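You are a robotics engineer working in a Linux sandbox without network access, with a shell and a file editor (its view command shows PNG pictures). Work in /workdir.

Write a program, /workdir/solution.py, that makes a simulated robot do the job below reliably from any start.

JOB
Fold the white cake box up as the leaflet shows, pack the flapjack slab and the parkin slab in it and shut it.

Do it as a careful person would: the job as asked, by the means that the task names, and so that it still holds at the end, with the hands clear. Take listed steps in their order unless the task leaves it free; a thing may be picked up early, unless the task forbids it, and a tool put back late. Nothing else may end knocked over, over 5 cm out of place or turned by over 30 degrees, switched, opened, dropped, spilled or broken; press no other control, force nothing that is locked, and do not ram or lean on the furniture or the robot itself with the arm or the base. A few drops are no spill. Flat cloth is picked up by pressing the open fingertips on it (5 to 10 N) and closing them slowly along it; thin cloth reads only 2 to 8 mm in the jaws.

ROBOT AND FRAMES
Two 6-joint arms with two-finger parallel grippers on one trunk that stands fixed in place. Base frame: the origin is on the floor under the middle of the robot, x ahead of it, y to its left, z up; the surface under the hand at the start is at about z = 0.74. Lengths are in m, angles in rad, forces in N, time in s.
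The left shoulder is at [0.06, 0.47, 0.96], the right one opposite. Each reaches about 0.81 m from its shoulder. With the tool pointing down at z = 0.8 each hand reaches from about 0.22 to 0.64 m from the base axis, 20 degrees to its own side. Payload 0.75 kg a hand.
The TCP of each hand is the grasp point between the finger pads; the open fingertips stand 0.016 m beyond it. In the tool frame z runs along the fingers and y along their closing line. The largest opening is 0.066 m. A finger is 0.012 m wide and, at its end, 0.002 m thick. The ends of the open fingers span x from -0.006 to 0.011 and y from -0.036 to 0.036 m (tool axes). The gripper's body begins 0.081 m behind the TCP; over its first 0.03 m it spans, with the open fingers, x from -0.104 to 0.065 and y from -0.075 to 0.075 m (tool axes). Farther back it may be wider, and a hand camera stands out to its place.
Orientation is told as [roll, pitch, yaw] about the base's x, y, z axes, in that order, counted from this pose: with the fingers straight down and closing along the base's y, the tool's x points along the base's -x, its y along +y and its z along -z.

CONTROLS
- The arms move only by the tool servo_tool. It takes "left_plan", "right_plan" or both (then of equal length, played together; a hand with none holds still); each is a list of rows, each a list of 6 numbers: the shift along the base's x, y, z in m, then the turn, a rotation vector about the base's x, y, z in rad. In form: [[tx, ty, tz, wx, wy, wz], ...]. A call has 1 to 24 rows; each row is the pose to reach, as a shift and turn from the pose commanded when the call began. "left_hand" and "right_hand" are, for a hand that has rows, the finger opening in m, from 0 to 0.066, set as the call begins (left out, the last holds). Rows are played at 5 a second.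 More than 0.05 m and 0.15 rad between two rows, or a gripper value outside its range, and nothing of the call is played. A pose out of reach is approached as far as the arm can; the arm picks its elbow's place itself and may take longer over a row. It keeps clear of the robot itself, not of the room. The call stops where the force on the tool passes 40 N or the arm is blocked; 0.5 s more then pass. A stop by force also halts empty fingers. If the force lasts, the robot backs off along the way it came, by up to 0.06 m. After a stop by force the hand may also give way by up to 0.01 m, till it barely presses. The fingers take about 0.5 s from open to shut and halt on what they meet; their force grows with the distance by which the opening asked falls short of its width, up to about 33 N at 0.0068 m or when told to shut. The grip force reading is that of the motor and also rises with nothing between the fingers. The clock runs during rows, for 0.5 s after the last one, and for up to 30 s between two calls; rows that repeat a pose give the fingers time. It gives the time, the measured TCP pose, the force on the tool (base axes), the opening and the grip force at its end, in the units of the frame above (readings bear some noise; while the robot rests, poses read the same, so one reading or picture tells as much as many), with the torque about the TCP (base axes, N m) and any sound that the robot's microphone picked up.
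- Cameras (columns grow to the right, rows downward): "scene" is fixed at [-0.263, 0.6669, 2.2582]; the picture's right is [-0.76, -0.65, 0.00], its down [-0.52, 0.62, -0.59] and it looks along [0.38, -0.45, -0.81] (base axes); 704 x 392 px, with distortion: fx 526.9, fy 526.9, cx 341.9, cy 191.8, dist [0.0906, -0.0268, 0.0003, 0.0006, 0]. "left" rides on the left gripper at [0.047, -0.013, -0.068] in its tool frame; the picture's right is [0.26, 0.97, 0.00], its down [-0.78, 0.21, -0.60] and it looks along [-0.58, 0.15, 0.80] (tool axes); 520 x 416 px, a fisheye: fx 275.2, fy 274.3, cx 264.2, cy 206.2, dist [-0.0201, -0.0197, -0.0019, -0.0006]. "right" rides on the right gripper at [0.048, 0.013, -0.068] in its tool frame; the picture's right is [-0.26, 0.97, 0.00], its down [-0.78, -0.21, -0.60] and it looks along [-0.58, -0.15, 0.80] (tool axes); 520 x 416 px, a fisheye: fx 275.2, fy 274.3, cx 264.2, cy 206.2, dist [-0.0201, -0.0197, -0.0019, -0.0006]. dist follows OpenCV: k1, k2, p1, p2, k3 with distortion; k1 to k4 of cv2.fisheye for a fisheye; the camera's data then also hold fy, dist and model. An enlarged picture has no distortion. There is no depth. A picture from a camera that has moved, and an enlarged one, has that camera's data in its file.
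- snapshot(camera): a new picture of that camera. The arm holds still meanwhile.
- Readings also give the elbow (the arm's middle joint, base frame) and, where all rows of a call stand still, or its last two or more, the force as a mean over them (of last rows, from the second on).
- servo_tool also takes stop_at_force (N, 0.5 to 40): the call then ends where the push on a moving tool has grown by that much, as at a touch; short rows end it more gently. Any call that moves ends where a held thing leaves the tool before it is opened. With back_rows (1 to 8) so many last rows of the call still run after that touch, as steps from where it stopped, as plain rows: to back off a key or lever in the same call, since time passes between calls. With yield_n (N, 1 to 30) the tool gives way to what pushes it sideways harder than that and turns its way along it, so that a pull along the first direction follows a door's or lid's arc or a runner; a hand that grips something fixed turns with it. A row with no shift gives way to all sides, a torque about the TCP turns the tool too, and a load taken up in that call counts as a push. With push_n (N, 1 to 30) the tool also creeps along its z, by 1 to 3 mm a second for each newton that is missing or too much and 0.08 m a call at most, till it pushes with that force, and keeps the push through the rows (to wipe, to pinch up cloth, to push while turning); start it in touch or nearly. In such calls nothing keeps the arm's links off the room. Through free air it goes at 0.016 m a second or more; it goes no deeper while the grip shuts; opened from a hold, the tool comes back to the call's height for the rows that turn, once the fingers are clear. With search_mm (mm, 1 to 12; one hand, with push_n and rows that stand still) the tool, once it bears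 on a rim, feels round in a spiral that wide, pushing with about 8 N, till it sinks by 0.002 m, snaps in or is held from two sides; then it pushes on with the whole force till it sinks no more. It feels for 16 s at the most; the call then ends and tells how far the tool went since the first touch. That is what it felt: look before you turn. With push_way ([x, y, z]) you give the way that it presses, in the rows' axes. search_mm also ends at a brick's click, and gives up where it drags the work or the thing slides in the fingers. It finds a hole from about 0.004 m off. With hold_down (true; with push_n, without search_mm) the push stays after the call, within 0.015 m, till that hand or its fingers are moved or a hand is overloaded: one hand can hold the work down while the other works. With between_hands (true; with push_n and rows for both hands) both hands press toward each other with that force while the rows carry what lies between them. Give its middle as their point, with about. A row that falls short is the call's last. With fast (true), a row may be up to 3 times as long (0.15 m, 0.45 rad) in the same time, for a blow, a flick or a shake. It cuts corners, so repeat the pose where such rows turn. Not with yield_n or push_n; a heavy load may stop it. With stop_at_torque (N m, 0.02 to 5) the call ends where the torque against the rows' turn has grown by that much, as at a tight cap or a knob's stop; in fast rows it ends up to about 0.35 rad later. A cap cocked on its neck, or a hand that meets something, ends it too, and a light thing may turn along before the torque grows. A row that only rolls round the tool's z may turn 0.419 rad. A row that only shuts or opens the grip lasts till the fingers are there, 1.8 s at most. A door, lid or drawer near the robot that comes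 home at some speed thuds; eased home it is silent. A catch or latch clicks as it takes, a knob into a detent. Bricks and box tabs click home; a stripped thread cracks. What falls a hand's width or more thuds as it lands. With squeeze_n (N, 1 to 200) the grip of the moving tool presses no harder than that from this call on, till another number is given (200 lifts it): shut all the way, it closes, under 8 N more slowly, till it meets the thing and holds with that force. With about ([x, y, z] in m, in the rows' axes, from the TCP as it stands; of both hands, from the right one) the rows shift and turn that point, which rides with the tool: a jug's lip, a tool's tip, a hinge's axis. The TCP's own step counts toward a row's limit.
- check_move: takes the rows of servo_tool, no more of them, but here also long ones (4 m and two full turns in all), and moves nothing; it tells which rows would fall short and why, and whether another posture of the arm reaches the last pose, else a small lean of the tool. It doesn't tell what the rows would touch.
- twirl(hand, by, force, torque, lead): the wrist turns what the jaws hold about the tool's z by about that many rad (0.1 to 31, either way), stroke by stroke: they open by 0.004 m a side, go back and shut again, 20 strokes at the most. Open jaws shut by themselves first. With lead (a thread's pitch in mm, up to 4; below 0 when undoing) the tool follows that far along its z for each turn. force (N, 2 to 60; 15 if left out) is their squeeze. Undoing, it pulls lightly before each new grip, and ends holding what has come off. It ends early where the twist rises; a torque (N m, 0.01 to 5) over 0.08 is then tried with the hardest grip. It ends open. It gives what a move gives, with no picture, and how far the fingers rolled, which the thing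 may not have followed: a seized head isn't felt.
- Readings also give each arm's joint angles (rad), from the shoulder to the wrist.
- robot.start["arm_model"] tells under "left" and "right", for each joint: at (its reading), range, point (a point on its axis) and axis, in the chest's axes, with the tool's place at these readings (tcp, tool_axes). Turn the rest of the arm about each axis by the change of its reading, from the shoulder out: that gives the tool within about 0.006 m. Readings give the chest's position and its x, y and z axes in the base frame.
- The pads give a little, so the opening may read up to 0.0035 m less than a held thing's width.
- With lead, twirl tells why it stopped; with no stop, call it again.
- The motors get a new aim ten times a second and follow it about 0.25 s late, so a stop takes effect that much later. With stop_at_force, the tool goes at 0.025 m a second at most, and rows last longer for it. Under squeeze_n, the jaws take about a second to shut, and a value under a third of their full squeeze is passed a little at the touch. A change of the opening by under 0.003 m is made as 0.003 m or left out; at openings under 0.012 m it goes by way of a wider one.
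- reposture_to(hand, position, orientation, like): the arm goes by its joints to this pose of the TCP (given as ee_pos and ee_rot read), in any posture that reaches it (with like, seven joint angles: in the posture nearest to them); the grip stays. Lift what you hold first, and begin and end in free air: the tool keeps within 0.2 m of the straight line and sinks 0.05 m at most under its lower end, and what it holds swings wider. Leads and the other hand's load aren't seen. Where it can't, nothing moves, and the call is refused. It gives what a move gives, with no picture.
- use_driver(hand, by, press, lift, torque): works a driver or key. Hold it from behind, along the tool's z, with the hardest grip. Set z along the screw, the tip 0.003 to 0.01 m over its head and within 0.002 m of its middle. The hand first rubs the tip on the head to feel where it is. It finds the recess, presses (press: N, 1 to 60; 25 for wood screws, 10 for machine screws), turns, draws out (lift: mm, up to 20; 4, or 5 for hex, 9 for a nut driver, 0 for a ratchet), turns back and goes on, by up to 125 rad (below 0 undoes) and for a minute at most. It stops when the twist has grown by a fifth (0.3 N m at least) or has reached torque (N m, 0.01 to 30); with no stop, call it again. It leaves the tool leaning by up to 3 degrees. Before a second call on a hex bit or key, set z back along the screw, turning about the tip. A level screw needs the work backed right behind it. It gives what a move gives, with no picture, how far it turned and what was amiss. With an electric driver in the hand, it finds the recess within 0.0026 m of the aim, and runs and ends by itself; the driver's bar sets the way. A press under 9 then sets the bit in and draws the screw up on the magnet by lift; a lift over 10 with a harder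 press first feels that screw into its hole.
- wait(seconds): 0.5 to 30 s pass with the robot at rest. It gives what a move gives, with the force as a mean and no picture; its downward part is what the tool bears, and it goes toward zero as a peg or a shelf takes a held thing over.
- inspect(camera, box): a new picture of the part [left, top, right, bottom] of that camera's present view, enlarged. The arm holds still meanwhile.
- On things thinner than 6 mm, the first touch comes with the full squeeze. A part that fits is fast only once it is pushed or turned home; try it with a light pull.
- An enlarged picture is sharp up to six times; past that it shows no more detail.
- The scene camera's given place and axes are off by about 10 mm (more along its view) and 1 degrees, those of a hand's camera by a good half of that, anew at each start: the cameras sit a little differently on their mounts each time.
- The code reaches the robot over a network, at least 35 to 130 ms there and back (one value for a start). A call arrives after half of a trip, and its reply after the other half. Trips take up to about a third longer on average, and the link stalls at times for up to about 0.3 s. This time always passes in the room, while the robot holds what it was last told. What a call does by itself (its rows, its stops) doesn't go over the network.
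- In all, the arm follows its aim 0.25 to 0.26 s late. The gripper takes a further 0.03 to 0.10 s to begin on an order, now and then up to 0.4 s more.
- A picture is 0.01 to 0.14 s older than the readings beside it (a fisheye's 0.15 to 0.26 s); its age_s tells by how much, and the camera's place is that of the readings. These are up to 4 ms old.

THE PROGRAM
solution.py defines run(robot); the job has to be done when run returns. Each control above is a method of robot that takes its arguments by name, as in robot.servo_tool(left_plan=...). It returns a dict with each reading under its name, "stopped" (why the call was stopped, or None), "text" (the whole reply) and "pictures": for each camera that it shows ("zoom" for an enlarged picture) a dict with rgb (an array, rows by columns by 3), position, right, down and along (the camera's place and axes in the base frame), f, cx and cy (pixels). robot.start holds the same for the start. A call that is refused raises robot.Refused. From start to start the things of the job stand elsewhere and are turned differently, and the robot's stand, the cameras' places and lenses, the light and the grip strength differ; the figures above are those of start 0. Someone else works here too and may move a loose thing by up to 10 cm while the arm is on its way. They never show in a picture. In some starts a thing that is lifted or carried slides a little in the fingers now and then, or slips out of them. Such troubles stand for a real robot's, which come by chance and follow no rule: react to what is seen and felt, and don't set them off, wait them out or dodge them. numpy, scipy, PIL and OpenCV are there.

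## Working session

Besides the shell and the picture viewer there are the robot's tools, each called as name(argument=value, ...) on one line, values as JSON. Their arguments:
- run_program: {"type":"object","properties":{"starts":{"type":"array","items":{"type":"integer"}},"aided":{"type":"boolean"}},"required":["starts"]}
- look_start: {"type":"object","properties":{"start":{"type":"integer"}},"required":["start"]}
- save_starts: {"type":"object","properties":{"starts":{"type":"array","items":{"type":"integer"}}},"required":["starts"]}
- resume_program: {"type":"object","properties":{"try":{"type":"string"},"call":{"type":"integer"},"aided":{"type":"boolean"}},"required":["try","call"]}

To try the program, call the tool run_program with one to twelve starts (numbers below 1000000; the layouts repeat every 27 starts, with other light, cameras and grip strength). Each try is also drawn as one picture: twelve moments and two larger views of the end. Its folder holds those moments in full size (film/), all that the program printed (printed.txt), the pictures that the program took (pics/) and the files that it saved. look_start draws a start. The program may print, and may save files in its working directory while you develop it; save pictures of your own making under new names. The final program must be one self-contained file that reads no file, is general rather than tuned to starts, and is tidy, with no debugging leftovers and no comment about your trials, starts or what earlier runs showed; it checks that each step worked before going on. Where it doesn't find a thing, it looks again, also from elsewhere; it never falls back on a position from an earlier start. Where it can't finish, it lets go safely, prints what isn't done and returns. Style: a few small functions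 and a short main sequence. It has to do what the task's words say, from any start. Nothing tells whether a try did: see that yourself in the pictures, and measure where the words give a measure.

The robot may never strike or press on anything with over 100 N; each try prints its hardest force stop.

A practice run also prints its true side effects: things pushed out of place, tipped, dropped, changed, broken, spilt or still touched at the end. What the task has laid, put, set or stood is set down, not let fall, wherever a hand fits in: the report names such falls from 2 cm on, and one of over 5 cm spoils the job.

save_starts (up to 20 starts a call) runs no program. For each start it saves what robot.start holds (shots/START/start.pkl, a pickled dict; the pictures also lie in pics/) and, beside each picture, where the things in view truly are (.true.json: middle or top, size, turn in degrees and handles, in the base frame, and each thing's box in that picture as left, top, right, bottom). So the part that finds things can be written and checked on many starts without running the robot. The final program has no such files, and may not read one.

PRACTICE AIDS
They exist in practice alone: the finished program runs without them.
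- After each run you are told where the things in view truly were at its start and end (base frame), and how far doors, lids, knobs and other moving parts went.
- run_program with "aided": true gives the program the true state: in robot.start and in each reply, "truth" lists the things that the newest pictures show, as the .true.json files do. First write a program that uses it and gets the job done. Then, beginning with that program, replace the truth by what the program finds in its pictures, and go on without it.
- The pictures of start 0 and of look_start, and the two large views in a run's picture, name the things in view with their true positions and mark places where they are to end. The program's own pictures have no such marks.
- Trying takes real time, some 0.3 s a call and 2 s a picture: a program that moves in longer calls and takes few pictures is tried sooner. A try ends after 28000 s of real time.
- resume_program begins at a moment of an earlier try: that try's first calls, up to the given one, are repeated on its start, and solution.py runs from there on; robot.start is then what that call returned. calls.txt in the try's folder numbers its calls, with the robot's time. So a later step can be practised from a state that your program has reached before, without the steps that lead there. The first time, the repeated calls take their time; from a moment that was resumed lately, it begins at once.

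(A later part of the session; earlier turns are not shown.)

```bash
cd /workdir/f; cat a_core.py b_box.py
```

```text
import cv2
import numpy as np
from scipy.ndimage import map_coordinates
from scipy.optimize import least_squares
from scipy.spatial.transform import Rotation

# Lengths are in mm throughout; they become metres only where the robot is called.
TABLE = 740.0
HANDS = ("left", "right")


class Failed(Exception):
    """A step could not be done."""


# ---------------------------------------------------------------- geometry

def vec(*a):
    return np.array(a, float)


def unit(v):
    return v / np.maximum(np.linalg.norm(v, axis=-1, keepdims=True), 1e-9)


def turn(w):
    """Rotation matrix of a rotation vector."""
    return cv2.Rodrigues(np.asarray(w, float))[0]


def turn_of(R):
    return Rotation.from_matrix(R).as_rotvec()


def rx(a):
    return turn((a, 0, 0))


def ry(a):
    return turn((0, a, 0))


def rz(a):
    return turn((0, 0, a))


def pose(R=np.eye(3), p=(0, 0, 0)):
    T = np.eye(4)
    T[:3, :3], T[:3, 3] = R, p
    return T


def nudge(x):
    """Small pose from a shift and a rotation vector."""
    return pose(turn(x[3:6]), x[:3])


def inv(T):
    return pose(T[:3, :3].T, -T[:3, :3].T @ T[:3, 3])


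def put(T, points):
    return np.asarray(points, float) @ T[:3, :3].T + T[:3, 3]


def blend(A, B, t):
    w = turn_of(B[:3, :3] @ A[:3, :3].T)
    return pose(turn(w * t) @ A[:3, :3], A[:3, 3] + (B[:3, 3] - A[:3, 3]) * t)


def gap(A, B):
    """Distance and angle between two poses."""
    return np.linalg.norm(A[:3, 3] - B[:3, 3]), np.linalg.norm(turn_of(A[:3, :3] @ B[:3, :3].T))


def on_table(x, y, yaw):
    """The pose of a spot: x, y and a turn in degrees."""
    return pose(rz(np.radians(yaw)), (x, y, TABLE))


def spot_of(T):
    return vec(T[0, 3], T[1, 3], np.degrees(np.arctan2(T[1, 0], T[0, 0])))


# ---------------------------------------------------------------- the arms

SIGN = {"left": -1, "right": 1}
SHOULDER = {"left": vec(60, 470, 960), "right": vec(60, -470, 960)}
UPPER_ARM, FOREARM, HAND = vec(59.55, 0, 300), 300.0, 199.7
JOINT_RANGE = np.array([[-3.05, 3.05], [-1.81, 1.22], [0.3, 3.1], [-3.05, 3.05], [-1.83, 2.19], [-3.05, 3.05]])
FLANGE = np.array([[0, 0, 1.0], [0, 1, 0], [-1, 0, 0]])
DOWN = np.diag([-1.0, 1, -1])
MIRROR = np.diag([1.0, -1, 1, 1])
FRICTION = vec(0.003, 0.001, 0.001, 0.0025, 0.002, 0.004)  # how far an unloaded joint trails its aim, rad
LOAD_FRICTION = vec(0, 0.0014, 0.0019, 0, 0, 0)  # how much further for each N m that it bears
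LOAD_SAG = vec(0, 0.0026, 0.0027, 0, 0, 0)  # how far it sags for each N m
STIFFNESS = vec(160, 265, 280, 40, 85, 20) * 1000  # N mm per rad
MOUNT = {"left": pose(turn((-0.5436, -0.4185, 1.264)), (47.5, -12.6, -67.6)),
         "right": pose(turn((-0.4483, -0.5823, 1.759)), (47.6, 12.7, -68.6))}
OPEN = 66.0
FREE = (0, 0, 0)
REST = vec(0.9, 0.5, 1.2, 0, 0.6, 0)
TIP = vec(3.4, 0, 15)  # middle of the ends of the shut fingers, in the tool frame


def other(hand):
    return HANDS[hand == HANDS[0]]


def forward(hand, q):
    s = SIGN[hand]
    upper = rz(s * q[0]) @ ry(q[1])
    fore = upper @ ry(q[2] - np.pi / 2)
    R = fore @ rx(s * q[3]) @ ry(q[4]) @ rx(s * q[5])
    return pose(R @ FLANGE, SHOULDER[hand] + upper @ UPPER_ARM + FOREARM * fore[:, 0] + HAND * R[:, 0])


def inverse(hand, T, near=None):
    """Joint angles for a tool pose, with the wrist posture nearest to near; None if it is too far away."""
    s, length = SIGN[hand], np.linalg.norm(UPPER_ARM)
    w = T[:3, 3] - HAND * T[:3, 2] - SHOULDER[hand]
    heading, r, d = np.arctan2(w[1], w[0]), np.hypot(w[0], w[1]), np.linalg.norm(w)
    c = (length ** 2 + d * d - FOREARM ** 2) / (2 * length * d)
    if c >= 1:
        return None
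    rise = np.arctan2(w[2], r) + np.arccos(c)
    shoulder = np.arctan2(UPPER_ARM[2], UPPER_ARM[0]) - rise
    pitch = -np.arctan2(w[2] - length * np.sin(rise), r - length * np.cos(rise))
    M = (rz(heading) @ ry(pitch)).T @ T[:3, :3] @ FLANGE.T
    q = vec(s * heading, shoulder, pitch - shoulder + np.pi / 2, s * np.arctan2(M[1, 0], -M[2, 0]),
            np.arccos(np.clip(M[0, 0], -1, 1)), s * np.arctan2(M[0, 1], M[0, 2]))
    if near is None:
        return q
    return min([near + wrapped(o - near) for o in (q, flipped(q))], key=lambda o: np.abs(o - near).sum())


def wrapped(a):
    return (a + np.pi) % (2 * np.pi) - np.pi


def flipped(q):
    """The wrist's other posture for the same tool pose."""
    return wrapped(q * (1, 1, 1, 1, -1, 1) + (0, 0, 0, np.pi, 0, np.pi))


def weight_load(q):
    """Moments of the arm's own weight about its joints, N m."""
    pitch = q[1] + q[2] - np.pi / 2
    hand = np.cos(pitch) * np.cos(q[4]) - np.sin(pitch) * np.sin(q[4]) * np.cos(q[3])
    elbow = 3.7 * np.cos(pitch) + 0.62 * hand
    return vec(0, elbow + 0.0212 * (ry(q[1]) @ UPPER_ARM)[0], elbow, 0, 0, 0)


def joint_room(q):
    return -1 if q is None else min((q - JOINT_RANGE[:, 0]).min(), (JOINT_RANGE[:, 1] - q).min())


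def lean(heading, tilt, roll=0):
    """Tool axes: fingers tilted from straight down toward a heading, then rolled (degrees)."""
    return rz(np.radians(heading)) @ ry(-np.radians(tilt)) @ DOWN @ rz(np.radians(roll))


def spin(T, point, axis, degrees):
    """The pose T turned about an axis through point."""
    return pose(p=point) @ pose(turn(unit(vec(*axis)) * np.radians(degrees))) @ pose(p=-vec(*point)) @ T


def raised(T, height):
    return pose(p=(0, 0, height)) @ T


def backed(T, distance):
    """The tool pose drawn back along its fingers."""
    return T @ pose(p=(0, 0, -distance))


def tool_at(point, R, part=TIP):
    """Tool pose that has the given part of the tool at point."""
    return pose(R, np.asarray(point, float) - R @ part)


class Arm:
    """One arm: its calibration, its last command and the state of its joints' friction."""

    def __init__(self, name, reading):
        self.name = self.hand = name  # what the robot calls it, and the side on which the program takes it to be
        self.mirror = np.eye(4)  # takes the program's world to the robot's
        self.error = np.zeros(12)  # shift and turn of the shoulder, then the joints' offsets
        self.mount, self.white, self.clear = MOUNT[name], None, None  # its camera's place, white and unhidden pixels
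        self.read(reading)
        self.restart()

    def read(self, reading):
        R = Rotation.from_euler("xyz", reading[self.name + "_ee_rot"]).as_matrix() @ DOWN
        joints = np.delete(reading[self.name + "_joint angles"], 2)
        q = inverse(self.name, pose(R, np.array(reading[self.name + "_ee_pos"]) * 1000), joints)
        self.q = joints if q is None else q
        self.force = put(self.mirror, reading[self.name + "_ft_force"])
        self.opening = reading[self.name + "_opening"] * 1000

    def reflect(self):
        self.hand, self.mirror, self.mount = other(self.hand), MIRROR, MIRROR @ self.mount
        self.error = self.error * (1, -1, 1, -1, 1, -1, 1, 1, 1, 1, 1, 1)

    def restart(self):
        self.command, self.aim = forward(self.name, self.q), self.q
        self.slack, self.sag, self.push = np.zeros(6), np.zeros(6), np.zeros(3)

    def footing(self, error):
        S = pose(p=SHOULDER[self.hand])
        return S @ nudge(error[:6]) @ inv(S)

    def tool(self, q=None, error=None):
        """True tool pose at these joint readings."""
        error = self.error if error is None else error
        return self.footing(error) @ forward(self.hand, (self.q if q is None else q) + error[6:])

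    def joints(self, T, near=None):
        """Joint readings at which the tool is truly at T."""
        q = inverse(self.hand, inv(self.footing(self.error)) @ T, None if near is None else near + self.error[6:])
        return None if q is None else q - self.error[6:]

    def lag(self, part=TIP):
        """How far a part of the tool is from where it should be."""
        return put(self.tool(), part) - put(self.tool(self.aim), part)

    def reachable(self, T, near):
        q = self.joints(T, near)
        if joint_room(q) < 0:
            raise Failed(f"the {self.name} arm cannot reach its work")
        return q

    def row(self, state, origin):
        """The servo row for a state (joint angles, push), leading the joints by their friction."""
        q, self.push = state[:6], state[6:]
        self.slack = np.clip(self.slack + (q - self.aim) / 0.002, -1, 1)
        return self.rest_row(q, origin)

    def rest_row(self, q, origin):
        self.aim = q
        load = weight_load(q)
        lead = (FRICTION + LOAD_FRICTION * np.abs(load)) * self.slack - LOAD_SAG * load - self.sag
        self.command = forward(self.name, q + lead + self.strain(q))
        return [*((self.command[:3, 3] - origin[:3, 3]) / 1000), *turn_of(self.command[:3, :3] @ origin[:3, :3].T)]

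    def strain(self, q):
        """How far the joints must be led for the fingertips to press with the force self.push."""
        if not self.push.any():
            return 0
        tip = put(forward(self.hand, q), TIP)
        return vec(*[(put(forward(self.hand, q + d), TIP) - tip) @ self.push for d in np.eye(6) * 1e-4]) * 1e4 / STIFFNESS

    def learn_sag(self):
        """In free air: take what the joints fell short by as their sag."""
        self.sag = self.sag + self.q - self.aim
        self.aim = self.q


class Rig:
    """The robot, moved in true (calibrated) poses."""

    def __init__(self, robot):
        self.robot = robot
        self.arms = {h: Arm(h, robot.start) for h in HANDS}
        self.heard = ""

    def reflect(self):
        """From now on, see and move everything in a mirror that swaps left and right."""
        for arm in self.arms.values():
            arm.reflect()
        self.arms = {arm.hand: arm for arm in self.arms.values()}

    def call(self, control, **arguments):
        reply = getattr(self.robot, control)(**arguments)
        if "left_ee_pos" in reply:
            for arm in self.arms.values():
                arm.read(reply)
            self.heard += reply["text"]
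        return reply

    def play(self, tracks, grips=None, rest=False, **options):
        """Run joint tracks (hand: list of joint angles) together; rest takes the lead off at the end."""
        steps = list(range(min(map(len, tracks.values())))) + [None] * rest
        for first in range(0, len(steps), 24):
            arguments = dict(options)
            for hand, track in tracks.items():
                arm, rows = self.arms[hand], []
                origin = arm.command
                for k in steps[first:first + 24]:
                    if k is None:
                        arm.slack = np.zeros(6)
                        rows.append(arm.rest_row(arm.aim, origin))
                    else:
                        rows.append(arm.row(track[k], origin))
                arguments[arm.name + "_plan"] = rows
                if grips and hand in grips:
                    arguments[arm.name + "_hand"] = grips[hand] / 1000
            reply = self.call("servo_tool", **arguments)
            if reply["stopped"] or "out of reach" in reply["text"]:
                for hand in tracks:
                    self.arms[hand].restart()
                raise Failed(reply["stopped"] or "a pose is out of reach")

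    def move_both(self, paths, step=6.0, grips=None, hold=0, **options):
        """The hands' fingertips go straight from stop to stop, in step; a stop is a pose or (pose, push)."""
        P = pose(p=TIP)
        tracks = {hand: [np.r_[self.arms[hand].aim, self.arms[hand].push]] for hand in paths}
        for stops in zip(*paths.values()):
            legs, count = [], 1
            for (hand, track), stop in zip(tracks.items(), stops):
                arm, force = self.arms[hand], track[-1][6:]
                T, push = stop if isinstance(stop, tuple) else (stop, force)
                A, B, change = arm.tool(track[-1][:6]) @ P, T @ P, vec(*push) - force
                distance, angle = gap(A, B)
                count = max(count, int(np.ceil(max(distance / step, angle / min(0.1, step / 60), np.linalg.norm(change) / 7))))
                legs.append((arm, track, A, B, force, change))
            for arm, track, A, B, force, change in legs:
                for t in (np.arange(count) + 1) / count:
                    track.append(np.r_[arm.reachable(blend(A, B, t) @ inv(P), track[-1][:6]), force + change * t])
        self.play({hand: track[1:] + track[-1:] * hold for hand, track in tracks.items()}, grips, **options)

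    def move(self, hand, *stops, grip=None, **options):
        self.move_both({hand: stops}, grips=None if grip is None else {hand: grip}, **options)

    def swing(self, hand, q, grip=None):
        """Go through free air, straight in the joints' angles."""
        arm = self.arms[hand]
        path = [arm.tool(arm.aim + (q - arm.aim) * t) for t in np.linspace(0, 1, 13)]
        need = max(max(d / 33, a / 0.11) for d, a in map(gap, path, path[1:]))
        count = int(np.ceil(max(12 * need, np.abs(q - arm.aim).max() / 0.2, 1)))
        track = [np.r_[arm.aim + (q - arm.aim) * min((k + 1) / count, 1), FREE] for k in range(count + 2)]
        self.play({hand: track}, None if grip is None else {hand: grip}, rest=True)

    def posture(self, hand, q):
        """Go through free air to these joint angles, in whichever posture the wrist is now."""
        arm = self.arms[hand]
        for detour in (None, 0, 1, -1):
            try:
                if detour is not None:
                    self.rejoint(hand, (arm.q + q) / 2 + vec(0.1 * detour, -0.12, 0, 0, 0, 0))
                return self.rejoint(hand, q)
            except self.robot.Refused:
                continue
        raise Failed(f"the {arm.name} arm finds no way to its work")

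    def rejoint(self, hand, q):
        arm = self.arms[hand]
        goal = forward(arm.name, q - LOAD_SAG * weight_load(q))
        self.call("reposture_to", hand=arm.name, position=list(goal[:3, 3] / 1000), like=list(np.insert(q, 2, 0)),
                  orientation=list(Rotation.from_matrix(goal[:3, :3] @ DOWN).as_euler("xyz")))
        arm.restart()
        arm.command, arm.aim = goal, q

    def settle(self, hand, T, within=1.0):
        """In free air: correct until the fingertips are at their goal."""
        arm = self.arms[hand]
        for _ in range(4):
            off = np.linalg.norm(put(arm.tool(), TIP) - put(T, TIP))
            if np.linalg.norm(arm.force) > 13:
                raise Failed(f"the {arm.name} hand has met something on its way")
            arm.learn_sag()
            if off < within:
                return
            self.move(hand, T, step=10, hold=2, rest=True)

    def reach(self, hand, *poses, step=25.0, grip=None, within=1.2):
        """Go through free air and end exactly at the last pose."""
        self.move(hand, *[(T, FREE) for T in poses], step=step, grip=grip, hold=2, rest=True)
        self.settle(hand, poses[-1], within)

    def picture(self, hand):
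        arm = self.arms[hand]
        return View(arm, self.call("snapshot", camera=arm.name)["pictures"][arm.name])


# ---------------------------------------------------------------- the box

CARD = 3.0
# Panels of the blank: parent, the way outward from the crease, the crease's place along that way, outline.
# The blank's x runs toward its far side and its y toward the lid; the near panels mirror the far ones.
# The crease between the base and the back wall lies on the table, and those two panels' angles count from it.
PANELS = {
    "base": (None, (0, -1), -76.5, [(81.5, -76.5), (81.5, 76.5)]),
    "far side": ("base", (1, 0), 81.5, [(81.5, -73.3), (130, -73.3), (130, 73.3), (81.5, 73.3)]),
    "far front ear": ("far side", (0, -1), 73.3, [(84.7, -73.3), (84.7, -131.7), (118, -131.7), (128, -111.5), (128, -73.3)]),
    "far back ear": ("far side", (0, 1), 73.3, [(128, 73.3), (128, 108), (118, 127.3), (85, 127.3), (85, 73.3)]),
    "front wall": ("base", (0, -1), 76.5, [(83.3, -124.6), (83.3, -82), (82, -76.5)]),
    "wall top": ("front wall", (0, -1), 124.6, [(79, -131.3), (79, -124.6)]),
    "inner wall": ("wall top", (0, -1), 131.3, [(28.5, -176), (30.5, -179), (60.5, -179), (62.5, -176), (75.5, -176), (79, -131.3)]),
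    "back wall": (None, (0, 1), 76.5, [(82, 76.5), (82, 124.7)]),
    "lid": ("back wall", (0, 1), 124.7, [(78.3, 124.7), (78.3, 130), (77, 130), (77, 259.7), (78.3, 259.7), (78.3, 267.8)]),
    "far wing": ("lid", (1, 0), 77, [(77, 130), (85.5, 131.3), (93.5, 136.5), (101.5, 145.5), (109.7, 158), (117.7, 173.7), (117.7, 244.5), (77, 260)]),
    "flap": ("lid", (0, 1), 267.8, [(72, 267.8), (61, 306.6)]),
}
for name, (parent, way, place, outline) in list(PANELS.items()):
    mirrored = np.array(outline)[::-1] * (-1, 1)
    if "far" in name:
        PANELS[name] = (parent, way, place, np.array(outline))
        PANELS[name.replace("far", "near")] = (parent.replace("far", "near"), (-way[0], way[1]), place, mirrored)
    else:
        PANELS[name] = (parent, way, place, np.r_[outline, mirrored])


class Box:
    """Where the blank lies on the table and how far each crease is folded (degrees)."""

    def __init__(self, spot, angles=None):
        self.spot, self.angles = vec(*spot), angles or dict.fromkeys(PANELS, 0.0)
        self.pose = on_table(*self.spot)

    def at(self, *spot):
        return Box(spot, self.angles)

    def folded(self, angles):
        return Box(self.spot, {**self.angles, **angles})

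    def place(self, name):
        """Takes a panel's points from the flat blank to where they are now."""
        if name is None:
            return self.pose
        parent, (x, y), place, _ = PANELS[name]
        return self.place(parent) @ spin(np.eye(4), (x * place, y * place, CARD / 2), (y, -x, 0), self.angles[name])
```

```bash
cd /workdir/f; cat c_see.py
```

```text
# ---------------------------------------------------------------- pictures

def table_grid(x, y, cell, height=0.0):
    """Points on or over the table between the limits x and y; rows run along y."""
    return np.stack(np.broadcast_arrays(*np.meshgrid(np.arange(*x, cell), np.arange(*y, cell)), TABLE + height), -1)


def sample(image, pixels, order=1):
    """An image's values at these pixels; zero outside it."""
    if image.ndim == 3:
        return np.stack([sample(image[..., k], pixels) for k in range(3)], -1)
    return map_coordinates(image, [pixels[..., 1], pixels[..., 0]], order=order)


def ramp(value, low, high):
    return np.clip((value - low) / (high - low), 0, 1)


class View:
    """A picture of a hand's fisheye camera, its colours balanced on the white card."""

    def __init__(self, arm, data):
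        given = pose(np.array([data["right"], data["down"], data["along"]]).T, np.array(data["position"]) * 1000)
        self.arm, self.q = arm, inverse(arm.name, given @ inv(MOUNT[arm.name]), arm.q)
        self.focal, self.centre, self.dist = vec(data["f"], data["fy"]), vec(data["cx"], data["cy"]), data["dist"]
        self.rgb = cv2.GaussianBlur(np.asarray(data["rgb"], np.float32), (0, 0), 0.7)
        if arm.white is None:
            seen = sample(self.rgb, self.project(table_grid((200, 560), (-350, 350), 5))).reshape(-1, 3)
            white = np.median(seen[seen[:, 2] >= np.percentile(seen[:, 2], 88)], 0)
            arm.white = np.float32(white / white.max())
            arm.clear = np.ones(self.rgb.shape[:2], np.float32)
        self.rgb /= arm.white
        tint = np.log((self.rgb[..., 2] + 2) / (self.rgb[..., 0] + 2))
        card = ramp(tint, -0.2, -0.12) * ramp(self.rgb[..., 2], 60, 110)
        self.kind = card - ramp(tint, -0.22, -0.32) * ramp(self.rgb[..., 0], 40, 70)

    def camera(self, error=None):
        return self.arm.tool(self.q, error) @ self.arm.mount

    def cardness(self):
        """For each pixel: 1 for card, -1 for wood, 0 for what is too dark to tell or hidden by the fingers."""
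        return self.kind * self.arm.clear

    def project(self, points, camera=None):
        Q = put(inv(self.camera() if camera is None else camera), points)
        r = np.hypot(Q[..., 0], Q[..., 1])
        a = np.minimum(np.arctan2(r, Q[..., 2]), 1.35)
        bent = a * np.polyval([*self.dist[::-1], 1], a * a)
        return Q[..., :2] * (bent / np.maximum(r, 1e-9))[..., None] * self.focal + self.centre

    def across(self, points, tangents, camera):
        """Pixels of points on edges, and the edges' normals in the picture."""
        u = self.project(points, camera)
        t = unit(self.project(points + tangents, camera) - u)
        return u, np.c_[-t[:, 1], t[:, 0]]


FINGER_EDGES = np.array([[18.27, 22.32, -33.87], [8.33, 1.77, 14.8], [8.33, 0, 14.8], [-1.53, -0.07, 14.8], [-24.26, 6.09, -49.71]])
MOUNT_SPREAD = vec(6, 6, 6, 0.007, 0.007, 0.007)


def find_mount(arm, views):
    """Find the hand camera's true place on the gripper from the outline of the open fingers."""
    points, tangents = [], []
    for s in (-1, 1):
        V = (FINGER_EDGES + (0, arm.opening / 2, 0)) * (1, s, 1)
        for a, ts in ((0, np.linspace(0.1, 0.95, 14)), (2, np.linspace(0.25, 0.75, 4)), (3, np.linspace(0.05, 0.85, 16))):
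            points += [V[a] + (V[a + 1] - V[a]) * t for t in ts]
            tangents += [unit(V[a + 1] - V[a]) * s] * len(ts)
    brightest, x = np.max([v.rgb.max(2) for v in views], 0), np.zeros(6)

    def camera(x):
        return pose(turn(x[3:]) @ MOUNT[arm.name][:3, :3], MOUNT[arm.name][:3, 3] + x[:3])

    def miss(x):
        return ((views[0].project(points, camera(x)) - found) * n).sum(1)[good]

    for span in (40, 30, 16, 8, 4, 3):
        u, n = views[0].across(np.array(points), np.array(tangents), camera(x))
        offsets = np.arange(-span - 1, span + 1.1, 0.5)
        light = sample(brightest, u[:, None] + offsets[:, None] * n[:, None])
        score = (light[:, 4:] - light[:, :-4]) * (light[:, :-4] < 0.7 * light[:, 4:]) * (np.minimum.accumulate(light, 1)[:, :-4] < 135)
        weight = score ** 2 * (np.abs(np.arange(score.shape[1]) - score.argmax(1)[:, None]) < 4)
        found, good = u + (weight @ offsets[2:-2] / (weight.sum(1) + 1e-9))[:, None] * n, score.max(1) > 20
        x = least_squares(lambda x: np.r_[miss(x), x / MOUNT_SPREAD * span / 8], x, x_scale=MOUNT_SPREAD, loss="cauchy",
                          f_scale=span / 5, max_nfev=12).x
    arm.mount = camera(x)
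    arm.clear = cv2.erode(np.float32(brightest > 125), np.ones((5, 5)))
    return np.sum(np.abs(miss(x)) < 0.7) / len(points)


# ---------------------------------------------------------------- finding the box

def along_outline(outline, spacing, inset):
    """Points along an anticlockwise outline, with their outward normals."""
    rows = []
    for a, b in zip(outline, np.roll(outline, -1, 0)):
        length = np.linalg.norm(b - a)
        for t in np.arange(inset, length - inset + 1e-6, spacing):
            rows.append([*(a + (b - a) * t / length), 0, (b[1] - a[1]) / length, (a[0] - b[0]) / length, 0])
    return np.array(rows).reshape(-1, 6)


FACES = {name: along_outline(panel[3], 10, 0)[:, :3] for name, panel in PANELS.items()}
RIMS = [along_outline(panel[3], 4, 3) for panel in PANELS.values()]
RIM, RIM_PANEL = np.concatenate(RIMS), np.concatenate([np.full(len(rim), k) for k, rim in enumerate(RIMS)])
CELL = 5
GROUND = table_grid((50, 750), (-600, 600), CELL)


def shadow(box, shape, project):
    """Which pixels the card covers under a projection."""
    mask = np.zeros(shape[:2], np.uint8)
    for name, outline in FACES.items():
        for face in project(put(box.place(name), [outline, outline + (0, 0, CARD)])):
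            cv2.fillPoly(mask, [np.int32(face * 8)], 1, shift=3)
    return mask


def search(box, views, turns, reach, play=0, inertia=0):
    """Shift and turn the box to where it best covers the card in the views, each of which may be off by play.
    It is shifted only for a gain of more than inertia cells."""
    def onto_ground(points):
        drop = (eye[2] - TABLE) / np.maximum(eye[2] - points[..., 2:], 30)
        return ((eye + (points - eye) * drop) - GROUND[0, 0])[..., :2] / CELL

    maps = [(view.camera()[:3, 3], sample(view.cardness(), view.project(GROUND))) for view in views]
    cells, results = reach // CELL, []
    for angle in turns:
        trial, total = box.at(*(box.spot + (0, 0, angle))), 0
        for eye, cardness in maps:
            mask = shadow(trial, GROUND.shape, onto_ground)
            pattern = 1.5 * np.float32(mask) - 0.5 * cv2.dilate(mask, np.ones((9, 9)))
            score = cv2.matchTemplate(np.float32(np.pad(cardness, cells)), np.float32(pattern), cv2.TM_CCORR)
            total = total + cv2.dilate(score, np.ones((2 * play // CELL + 1,) * 2))
        total = cv2.GaussianBlur(total, (0, 0), play / CELL + 0.3)
        total[cells, cells] += inertia
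        row, column = np.unravel_index(total.argmax(), total.shape)
        results.append((total.max(), trial.spot + ((column - cells) * CELL, (row - cells) * CELL, 0)))
    return box.at(*max(results, key=lambda r: r[0])[1])


def places(box):
    return np.array([box.place(name) for name in PANELS])


def carry(frames, points):
    """Each point by its own frame."""
    return np.einsum("nij,nj->ni", frames[:, :3, :3], points) + frames[:, :3, 3]


def silhouette(view, box, camera):
    """The rim points that should stand against the table: index, flat point, pixel and outward normal."""
    frames = places(box)
    eye = np.array([put(inv(T), camera[:3, 3]) for T in frames])[RIM_PANEL]
    points = RIM[:, :3].copy()
    points[:, 2] = CARD * ((eye[:, 2] > CARD / 2) != (((eye - points) * RIM[:, 3:]).sum(1) > 0))
    frames = frames[RIM_PANEL]
    here = carry(frames, points)
    u, n = view.across(here, carry(frames, points + np.cross((0, 0, 1), RIM[:, 3:])) - here, camera)
    n *= np.sign(((view.project(carry(frames, points + RIM[:, 3:]), camera) - u) * n).sum(1))[:, None]
    free = 1 - shadow(box, np.multiply(view.rgb.shape, 3), lambda p: view.project(p, camera) * 3)
    beyond = u[:, None] + vec(0.7, 2, 4, 6)[:, None] * n[:, None]
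    keep = (sample(free, beyond * 3, 0) * sample(view.arm.clear, beyond, 0)).all(1) & (unit(put(inv(camera), here))[:, 2] > 0.45)
    return np.flatnonzero(keep), points[keep], u[keep], n[keep]


def card_edges(view, u, n, span):
    """Along each normal: offsets, and how much the picture there looks like a step from card to wood."""
    offsets = np.arange(-span - 2.5, span + 2.6, 0.5)
    pixels = u[:, None] + offsets[:, None] * n[:, None]
    blue, cardness = sample(view.rgb[..., 2], pixels), sample(view.cardness(), pixels)
    step = np.maximum(blue[:, 4:-6] - blue[:, 6:-4], 0) / (blue[:, :-10] + 1)
    return offsets[5:-5], (step * (cardness[:, :-10] > 0.1) * (cardness[:, 10:] < -0.1) / 0.15) ** 2


def align(model, views, spread, blurs):
    """Fit model(x) -> (box, camera poses) to the card's edges in the views; spread is how far x may be from zero.
    Gives x, and for each view the share of the box's outline that was found."""
    x = np.zeros(len(spread))
    for blur in blurs:
        box, cameras = model(x)
        trials = [(places(b), c) for b, c in (model(x + d) for d in np.diag(spread * 0.01))]
        slopes, edges = [], []
        for k, view in enumerate(views):
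            index, points, u, n = silhouette(view, box, cameras[k])
            slopes.append(np.array([((view.project(carry(f[RIM_PANEL[index]], points), c[k]) - u) * n).sum(1) for f, c in trials]).T * 100)
            offsets, likely = card_edges(view, u, n, np.ceil(3 * blur + 1))
            edges.append(likely / np.maximum(likely.sum(1, keepdims=True), 2))
        J, likely, change = np.concatenate(slopes), np.concatenate(edges), np.zeros(len(x))
        for _ in range(6):
            chance = likely * np.exp(-0.5 * ((offsets - (J @ change)[:, None]) / blur) ** 2)
            total = chance.sum(1)
            weight, target = total / (total + 0.05), chance @ offsets / (total + 1e-9)
            trust = J.T * weight / (1.5 * blur) ** 2
            change = np.linalg.solve(trust @ J + np.eye(len(x)), trust @ target - x / spread)
        x = x + change * spread
    return x, [part.sum() / (len(part) + 10) for part in np.split(weight > 0.5, np.cumsum([len(e) for e in edges])[:-1])]


ARM_SPREAD = np.r_[8, 8, 4, np.radians([0.7, 0.7, 0.7, 1, 1, 1, 3, 3, 1.5])]


def calibrate(arms, views, box):
    """Fit both arms' errors and the flat blank's place to the views together."""
    def model(x):
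        return box.at(*(box.spot + x[:3])), [view.camera(x[3:].reshape(2, -1)[arms.index(view.arm)]) for view in views]

    x, found = align(model, views, np.r_[40, 40, 8, ARM_SPREAD, ARM_SPREAD], (24, 18, 13, 9, 6, 4, 2.5, 1.5, 1, 1))
    return model(x)[0], x[3:].reshape(2, -1), found


def cover(box, views):
    """By how many pixels the box covers more card than wood."""
    return sum((shadow(box, view.rgb.shape, lambda p: view.project(p, camera)) * view.cardness()).sum()
               for view in views for camera in [view.camera()])


def track(box, views, panels):
    """The box as the views show it, with the angles of these panels measured afresh, and how much of its outline they show."""
    def model(x):
        angles = {name: box.angles[name] + d for name, d in zip(loose, x[3:])}
        return box.at(*(box.spot + x[:3])).folded(angles), [view.camera() for view in views]

    expected = box.angles
    loose = [name for name in PANELS if name in panels or name in ("base", "back wall", "far side", "near side") and expected[name] > 15]
    for turns, reach in ((range(-48, 49, 4), 200), (range(-6, 7, 2), 40), (range(-2, 3, 2), 15)):
        box = search(box, views, turns, reach)
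        for name in panels:
            trials = [box.folded({name: a}) for a in np.arange(0, 105, 4.0)]
            box = max(trials, key=lambda b: cover(b, views) - abs(b.angles[name] - expected[name]))
    x, found = align(model, views, np.r_[8, 8, 3, [6 if name in panels else 2 for name in loose]], (4, 2.5, 1.5, 1, 1))
    return model(x)[0], np.mean(found)


# ---------------------------------------------------------------- finding the slabs

SLAB = vec(110, 50, 20)
BANDS = {"parkin slab": ((1, -2, 1), 0.35, 0.6), "flapjack slab": ((-1, 1, 0), 0.0, 0.15)}  # a mix of log R, G, B and its limits


def find_slab(view, name, x, y, cell):
    """The best match for a slab's band and label between the limits x and y: its score and its spot."""
    grid = table_grid(x, y, cell, SLAB[2] + 1)
    shades = np.log(sample(view.rgb, view.project(grid)) + 4)
    mix, low, high = BANDS[name]
    band = np.float32(ramp(shades @ mix, low, high) * (shades.max(2) > np.log(40)))
    label = np.float32(ramp(shades[..., 2] - shades[..., 0], -0.3, -0.15) * ramp(shades[..., 2], np.log(80), np.log(120)))
    around, results = table_grid((-44, 44 + cell), (-44, 44 + cell), cell), []
    for yaw in np.arange(0, 180, 2.0):
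        u, v, _ = np.moveaxis(np.abs(around @ rz(np.radians(yaw))), 2, 0)
        inside = ramp(u, 24.5, 22.5) * ramp(v, 26, 24)
        parts = [inside * ramp(v, 9.5, 11.5), inside * ramp(v, 11.5, 9.5), ramp(u, 22.5, 24.5) * (u < 34) * (v < 25)]
        stripes, middle, ends = (np.float32(part / part.sum()) for part in parts)
        score = np.sqrt(np.maximum(cv2.filter2D(band, -1, stripes - ends - middle / 2), 0) * (cv2.filter2D(label, -1, middle - ends) + 0.2).clip(0))
        row, column = np.unravel_index(score.argmax(), score.shape)
        results.append((score.max(), vec(*grid[row, column, :2], yaw)))
    return max(results, key=lambda r: r[0])
```

```bash
cd /workdir/f; cat d_moves.py
```

```text
# ---------------------------------------------------------------- moves of a hand

FRONT, BACK = "right", "left"  # the hands at the box's front wall and at its lid
SHUT, HARD = 0.0, 200
TRIES = 3


def down(force):
    return vec(0, 0, -force)


def outpost(hand, x, y, z, heading, tilt, roll):
    """A tool pose given for the left hand, or its mirror image for the right one."""
    s = SIGN[hand]
    return pose(lean(s * heading, tilt, s * roll), (x, -s * y, z))


def touching(point, R):
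    """Tool pose with the lowest corner of the shut fingertips at point."""
    return tool_at(point, R, min((vec(x, y, 15) for x in (-1.5, 8.3) for y in (-1.8, 1.8)), key=lambda corner: R[2] @ corner))


def wrist_for(arm, poses):
    """Joint angles at the first pose, in the wrist's posture that keeps clear of the joints' ends along all of them."""
    def room(q):
        least = min(joint_room(q), 0.3)
        for A, B in zip(poses, poses[1:]):
            for t in (0.25, 0.5, 0.75, 1):
                q = arm.joints(blend(A, B, t), q)
                least = min(least, joint_room(q))
        return least

    q = arm.joints(poses[0])
    if q is None or max(room(q), room(flipped(q))) < 0:
        raise Failed(f"the {arm.name} arm cannot reach its work")
    return max(q, flipped(q), key=room)


def aloft(arm, q):
    """The joint angles q with the arm raised at the shoulder till the hand is above everything on the table."""
    raise_by = np.clip((1000 - arm.tool(q)[2, 3]) / 450, 0, 0.5)
    return q - (0, raise_by, 0, 0, 0, 0)


PARK = (340, 340, 1040, 90, 30, 0)


def park(rig, hand):
    """Stand a free hand, open, at its own end of the table, its camera toward the work."""
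    arm = rig.arms[hand]
    q = arm.reachable(outpost(hand, *PARK), REST)
    if np.abs(arm.aim - q).max() > 0.01:
        rig.swing(hand, aloft(arm, arm.aim), OPEN)
        rig.posture(hand, q)


def hover(rig, hand, poses, grip=None):
    """Bring a free hand down from on high to the first of these poses."""
    arm = rig.arms[hand]
    q = wrist_for(arm, poses)
    rig.posture(hand, aloft(arm, q))
    rig.swing(hand, q, grip)


def come(rig, hand, path, opening, back=35, up=90, watch=None):
    """Bring a free hand to the start of a path: to above it, then down, then along its fingers.
    On the way it checks that the box watch has not been moved."""
    poses = [stop[0] if isinstance(stop, tuple) else stop for stop in path]
    behind = backed(poses[0], back)
    hover(rig, hand, [raised(behind, up), behind] + poses, OPEN if watch else opening)
    if watch:
        if np.abs(search(watch, [rig.picture(hand)], [0], 120, inertia=80).spot - watch.spot).max() > 10:
            raise Failed("the box has been moved")
        rig.swing(hand, rig.arms[hand].aim, opening)
    rig.reach(hand, behind, step=18, within=2.5 if back else 1.2)
    if back:
        rig.reach(hand, poses[0], step=8)


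def shut(rig, hand, squeeze=HARD):
    """Close the fingers where the hand stands; gives the opening that is left."""
    arm = rig.arms[hand]
    rig.move(hand, arm.tool(arm.aim), grip=SHUT, hold=4, squeeze_n=squeeze)
    return arm.opening


def pinch(rig, hand, squeeze=HARD):
    if not 0.7 < shut(rig, hand, squeeze) < 22:
        raise Failed("the fingers have missed the wall of the box")


def leave(rig, hand, opening, back, up):
    """Stop pushing, set the fingers and draw the hand back along them, then up."""
    arm = rig.arms[hand]
    T = arm.tool(arm.aim)
    rig.move(hand, (T, FREE), grip=opening, hold=3)
    rig.move(hand, backed(T, back), raised(backed(T, back), up), step=15)


def let_go(rig):
    """Get both hands clear of whatever they were doing."""
    for hand in (BACK, FRONT):
        arm = rig.arms[hand]
        arm.aim = arm.q
        if arm.tool()[2, 3] < 980:
            try:
                leave(rig, hand, min(arm.opening + 12, OPEN), 40, 0)
            except Failed:
                arm.aim = arm.q
        park(rig, hand)


def press(rig, hand, box, x, y, R, force):
    """Hold the flat card down with the shut fingertips; gives the hand's pose."""
    T = box.pose @ touching((x, y, CARD), R)
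    come(rig, hand, [raised(T, 8)], SHUT, back=0, up=70, watch=box)
    rig.move(hand, T, (T, down(force)), step=4)
    return T


def held(rig, hand, box):
    """The box, put right by what the hand that holds it is off its aim."""
    arm = rig.arms[hand]
    return box.at(*spot_of(arm.tool() @ inv(arm.tool(arm.aim)) @ box.pose))


# ---------------------------------------------------------------- looking

LOOKS = [PARK, (365, 70, 910, 58, 15, 0), (415, 70, 890, 90, 15, -60), (365, 45, 860, 20, 20, -100), (390, 95, 860, 100, 25, 70),
         (375, 95, 850, 90, 40, 180), (345, 50, 860, 20, 20, 55), (390, 110, 900, -90, 12, 180)]
ELSEWHERE = [(340, 140, 1040, 70, 10, 0), (300, 250, 1040, 30, 10, 0)]


def tour(rig, hand, stations):
    """Pictures from these stations, beginning and ending parked."""
    arm, views = rig.arms[hand], []
    for station in stations:
        rig.swing(hand, arm.reachable(outpost(hand, *station), arm.aim), OPEN)
        arm.learn_sag()
        views.append(rig.picture(hand))
    rig.swing(hand, arm.reachable(outpost(hand, *PARK), arm.aim))
    return views


def survey(rig):
    """Find the flat blank, calibrate the cameras and arms on it, and have its lid to the left."""
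    arms = list(rig.arms.values())
    for _ in range(TRIES):
        for hand in HANDS:
            park(rig, hand)
        views = {hand: tour(rig, hand, LOOKS) for hand in HANDS}
        mounted = min(find_mount(rig.arms[hand], views[hand]) for hand in HANDS)
        views = views["left"] + views["right"]
        box, errors, found = calibrate(arms, views, search(Box((380, 0, 0)), views, range(-90, 270, 10), 250, play=25))
        if mounted > 0.6 and np.mean(found) > 0.65 and sorted(found)[1] > 0.4:
            for arm, error in zip(arms, errors):
                arm.error = error
            x, y, yaw = box.spot
            if yaw > 90:
                rig.reflect()
            return Box((x, -y, 180 - yaw)) if yaw > 90 else box
    raise Failed("the flat box cannot be made out")


def look(rig, guesses, panels=()):
    """Park the hands and find the box and the angles of these panels, starting from each of the guesses."""
    for hand in HANDS:
        park(rig, hand)
    views = [rig.picture(hand) for hand in HANDS]
    for _ in range(2):
        box, found = max((track(guess, views, panels) for guess in guesses), key=lambda result: cover(result[0], views))
        if found > 0.45:
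            return box
        views = tour(rig, "left", ELSEWHERE) + tour(rig, "right", ELSEWHERE)
    raise Failed("the box cannot be made out")
```

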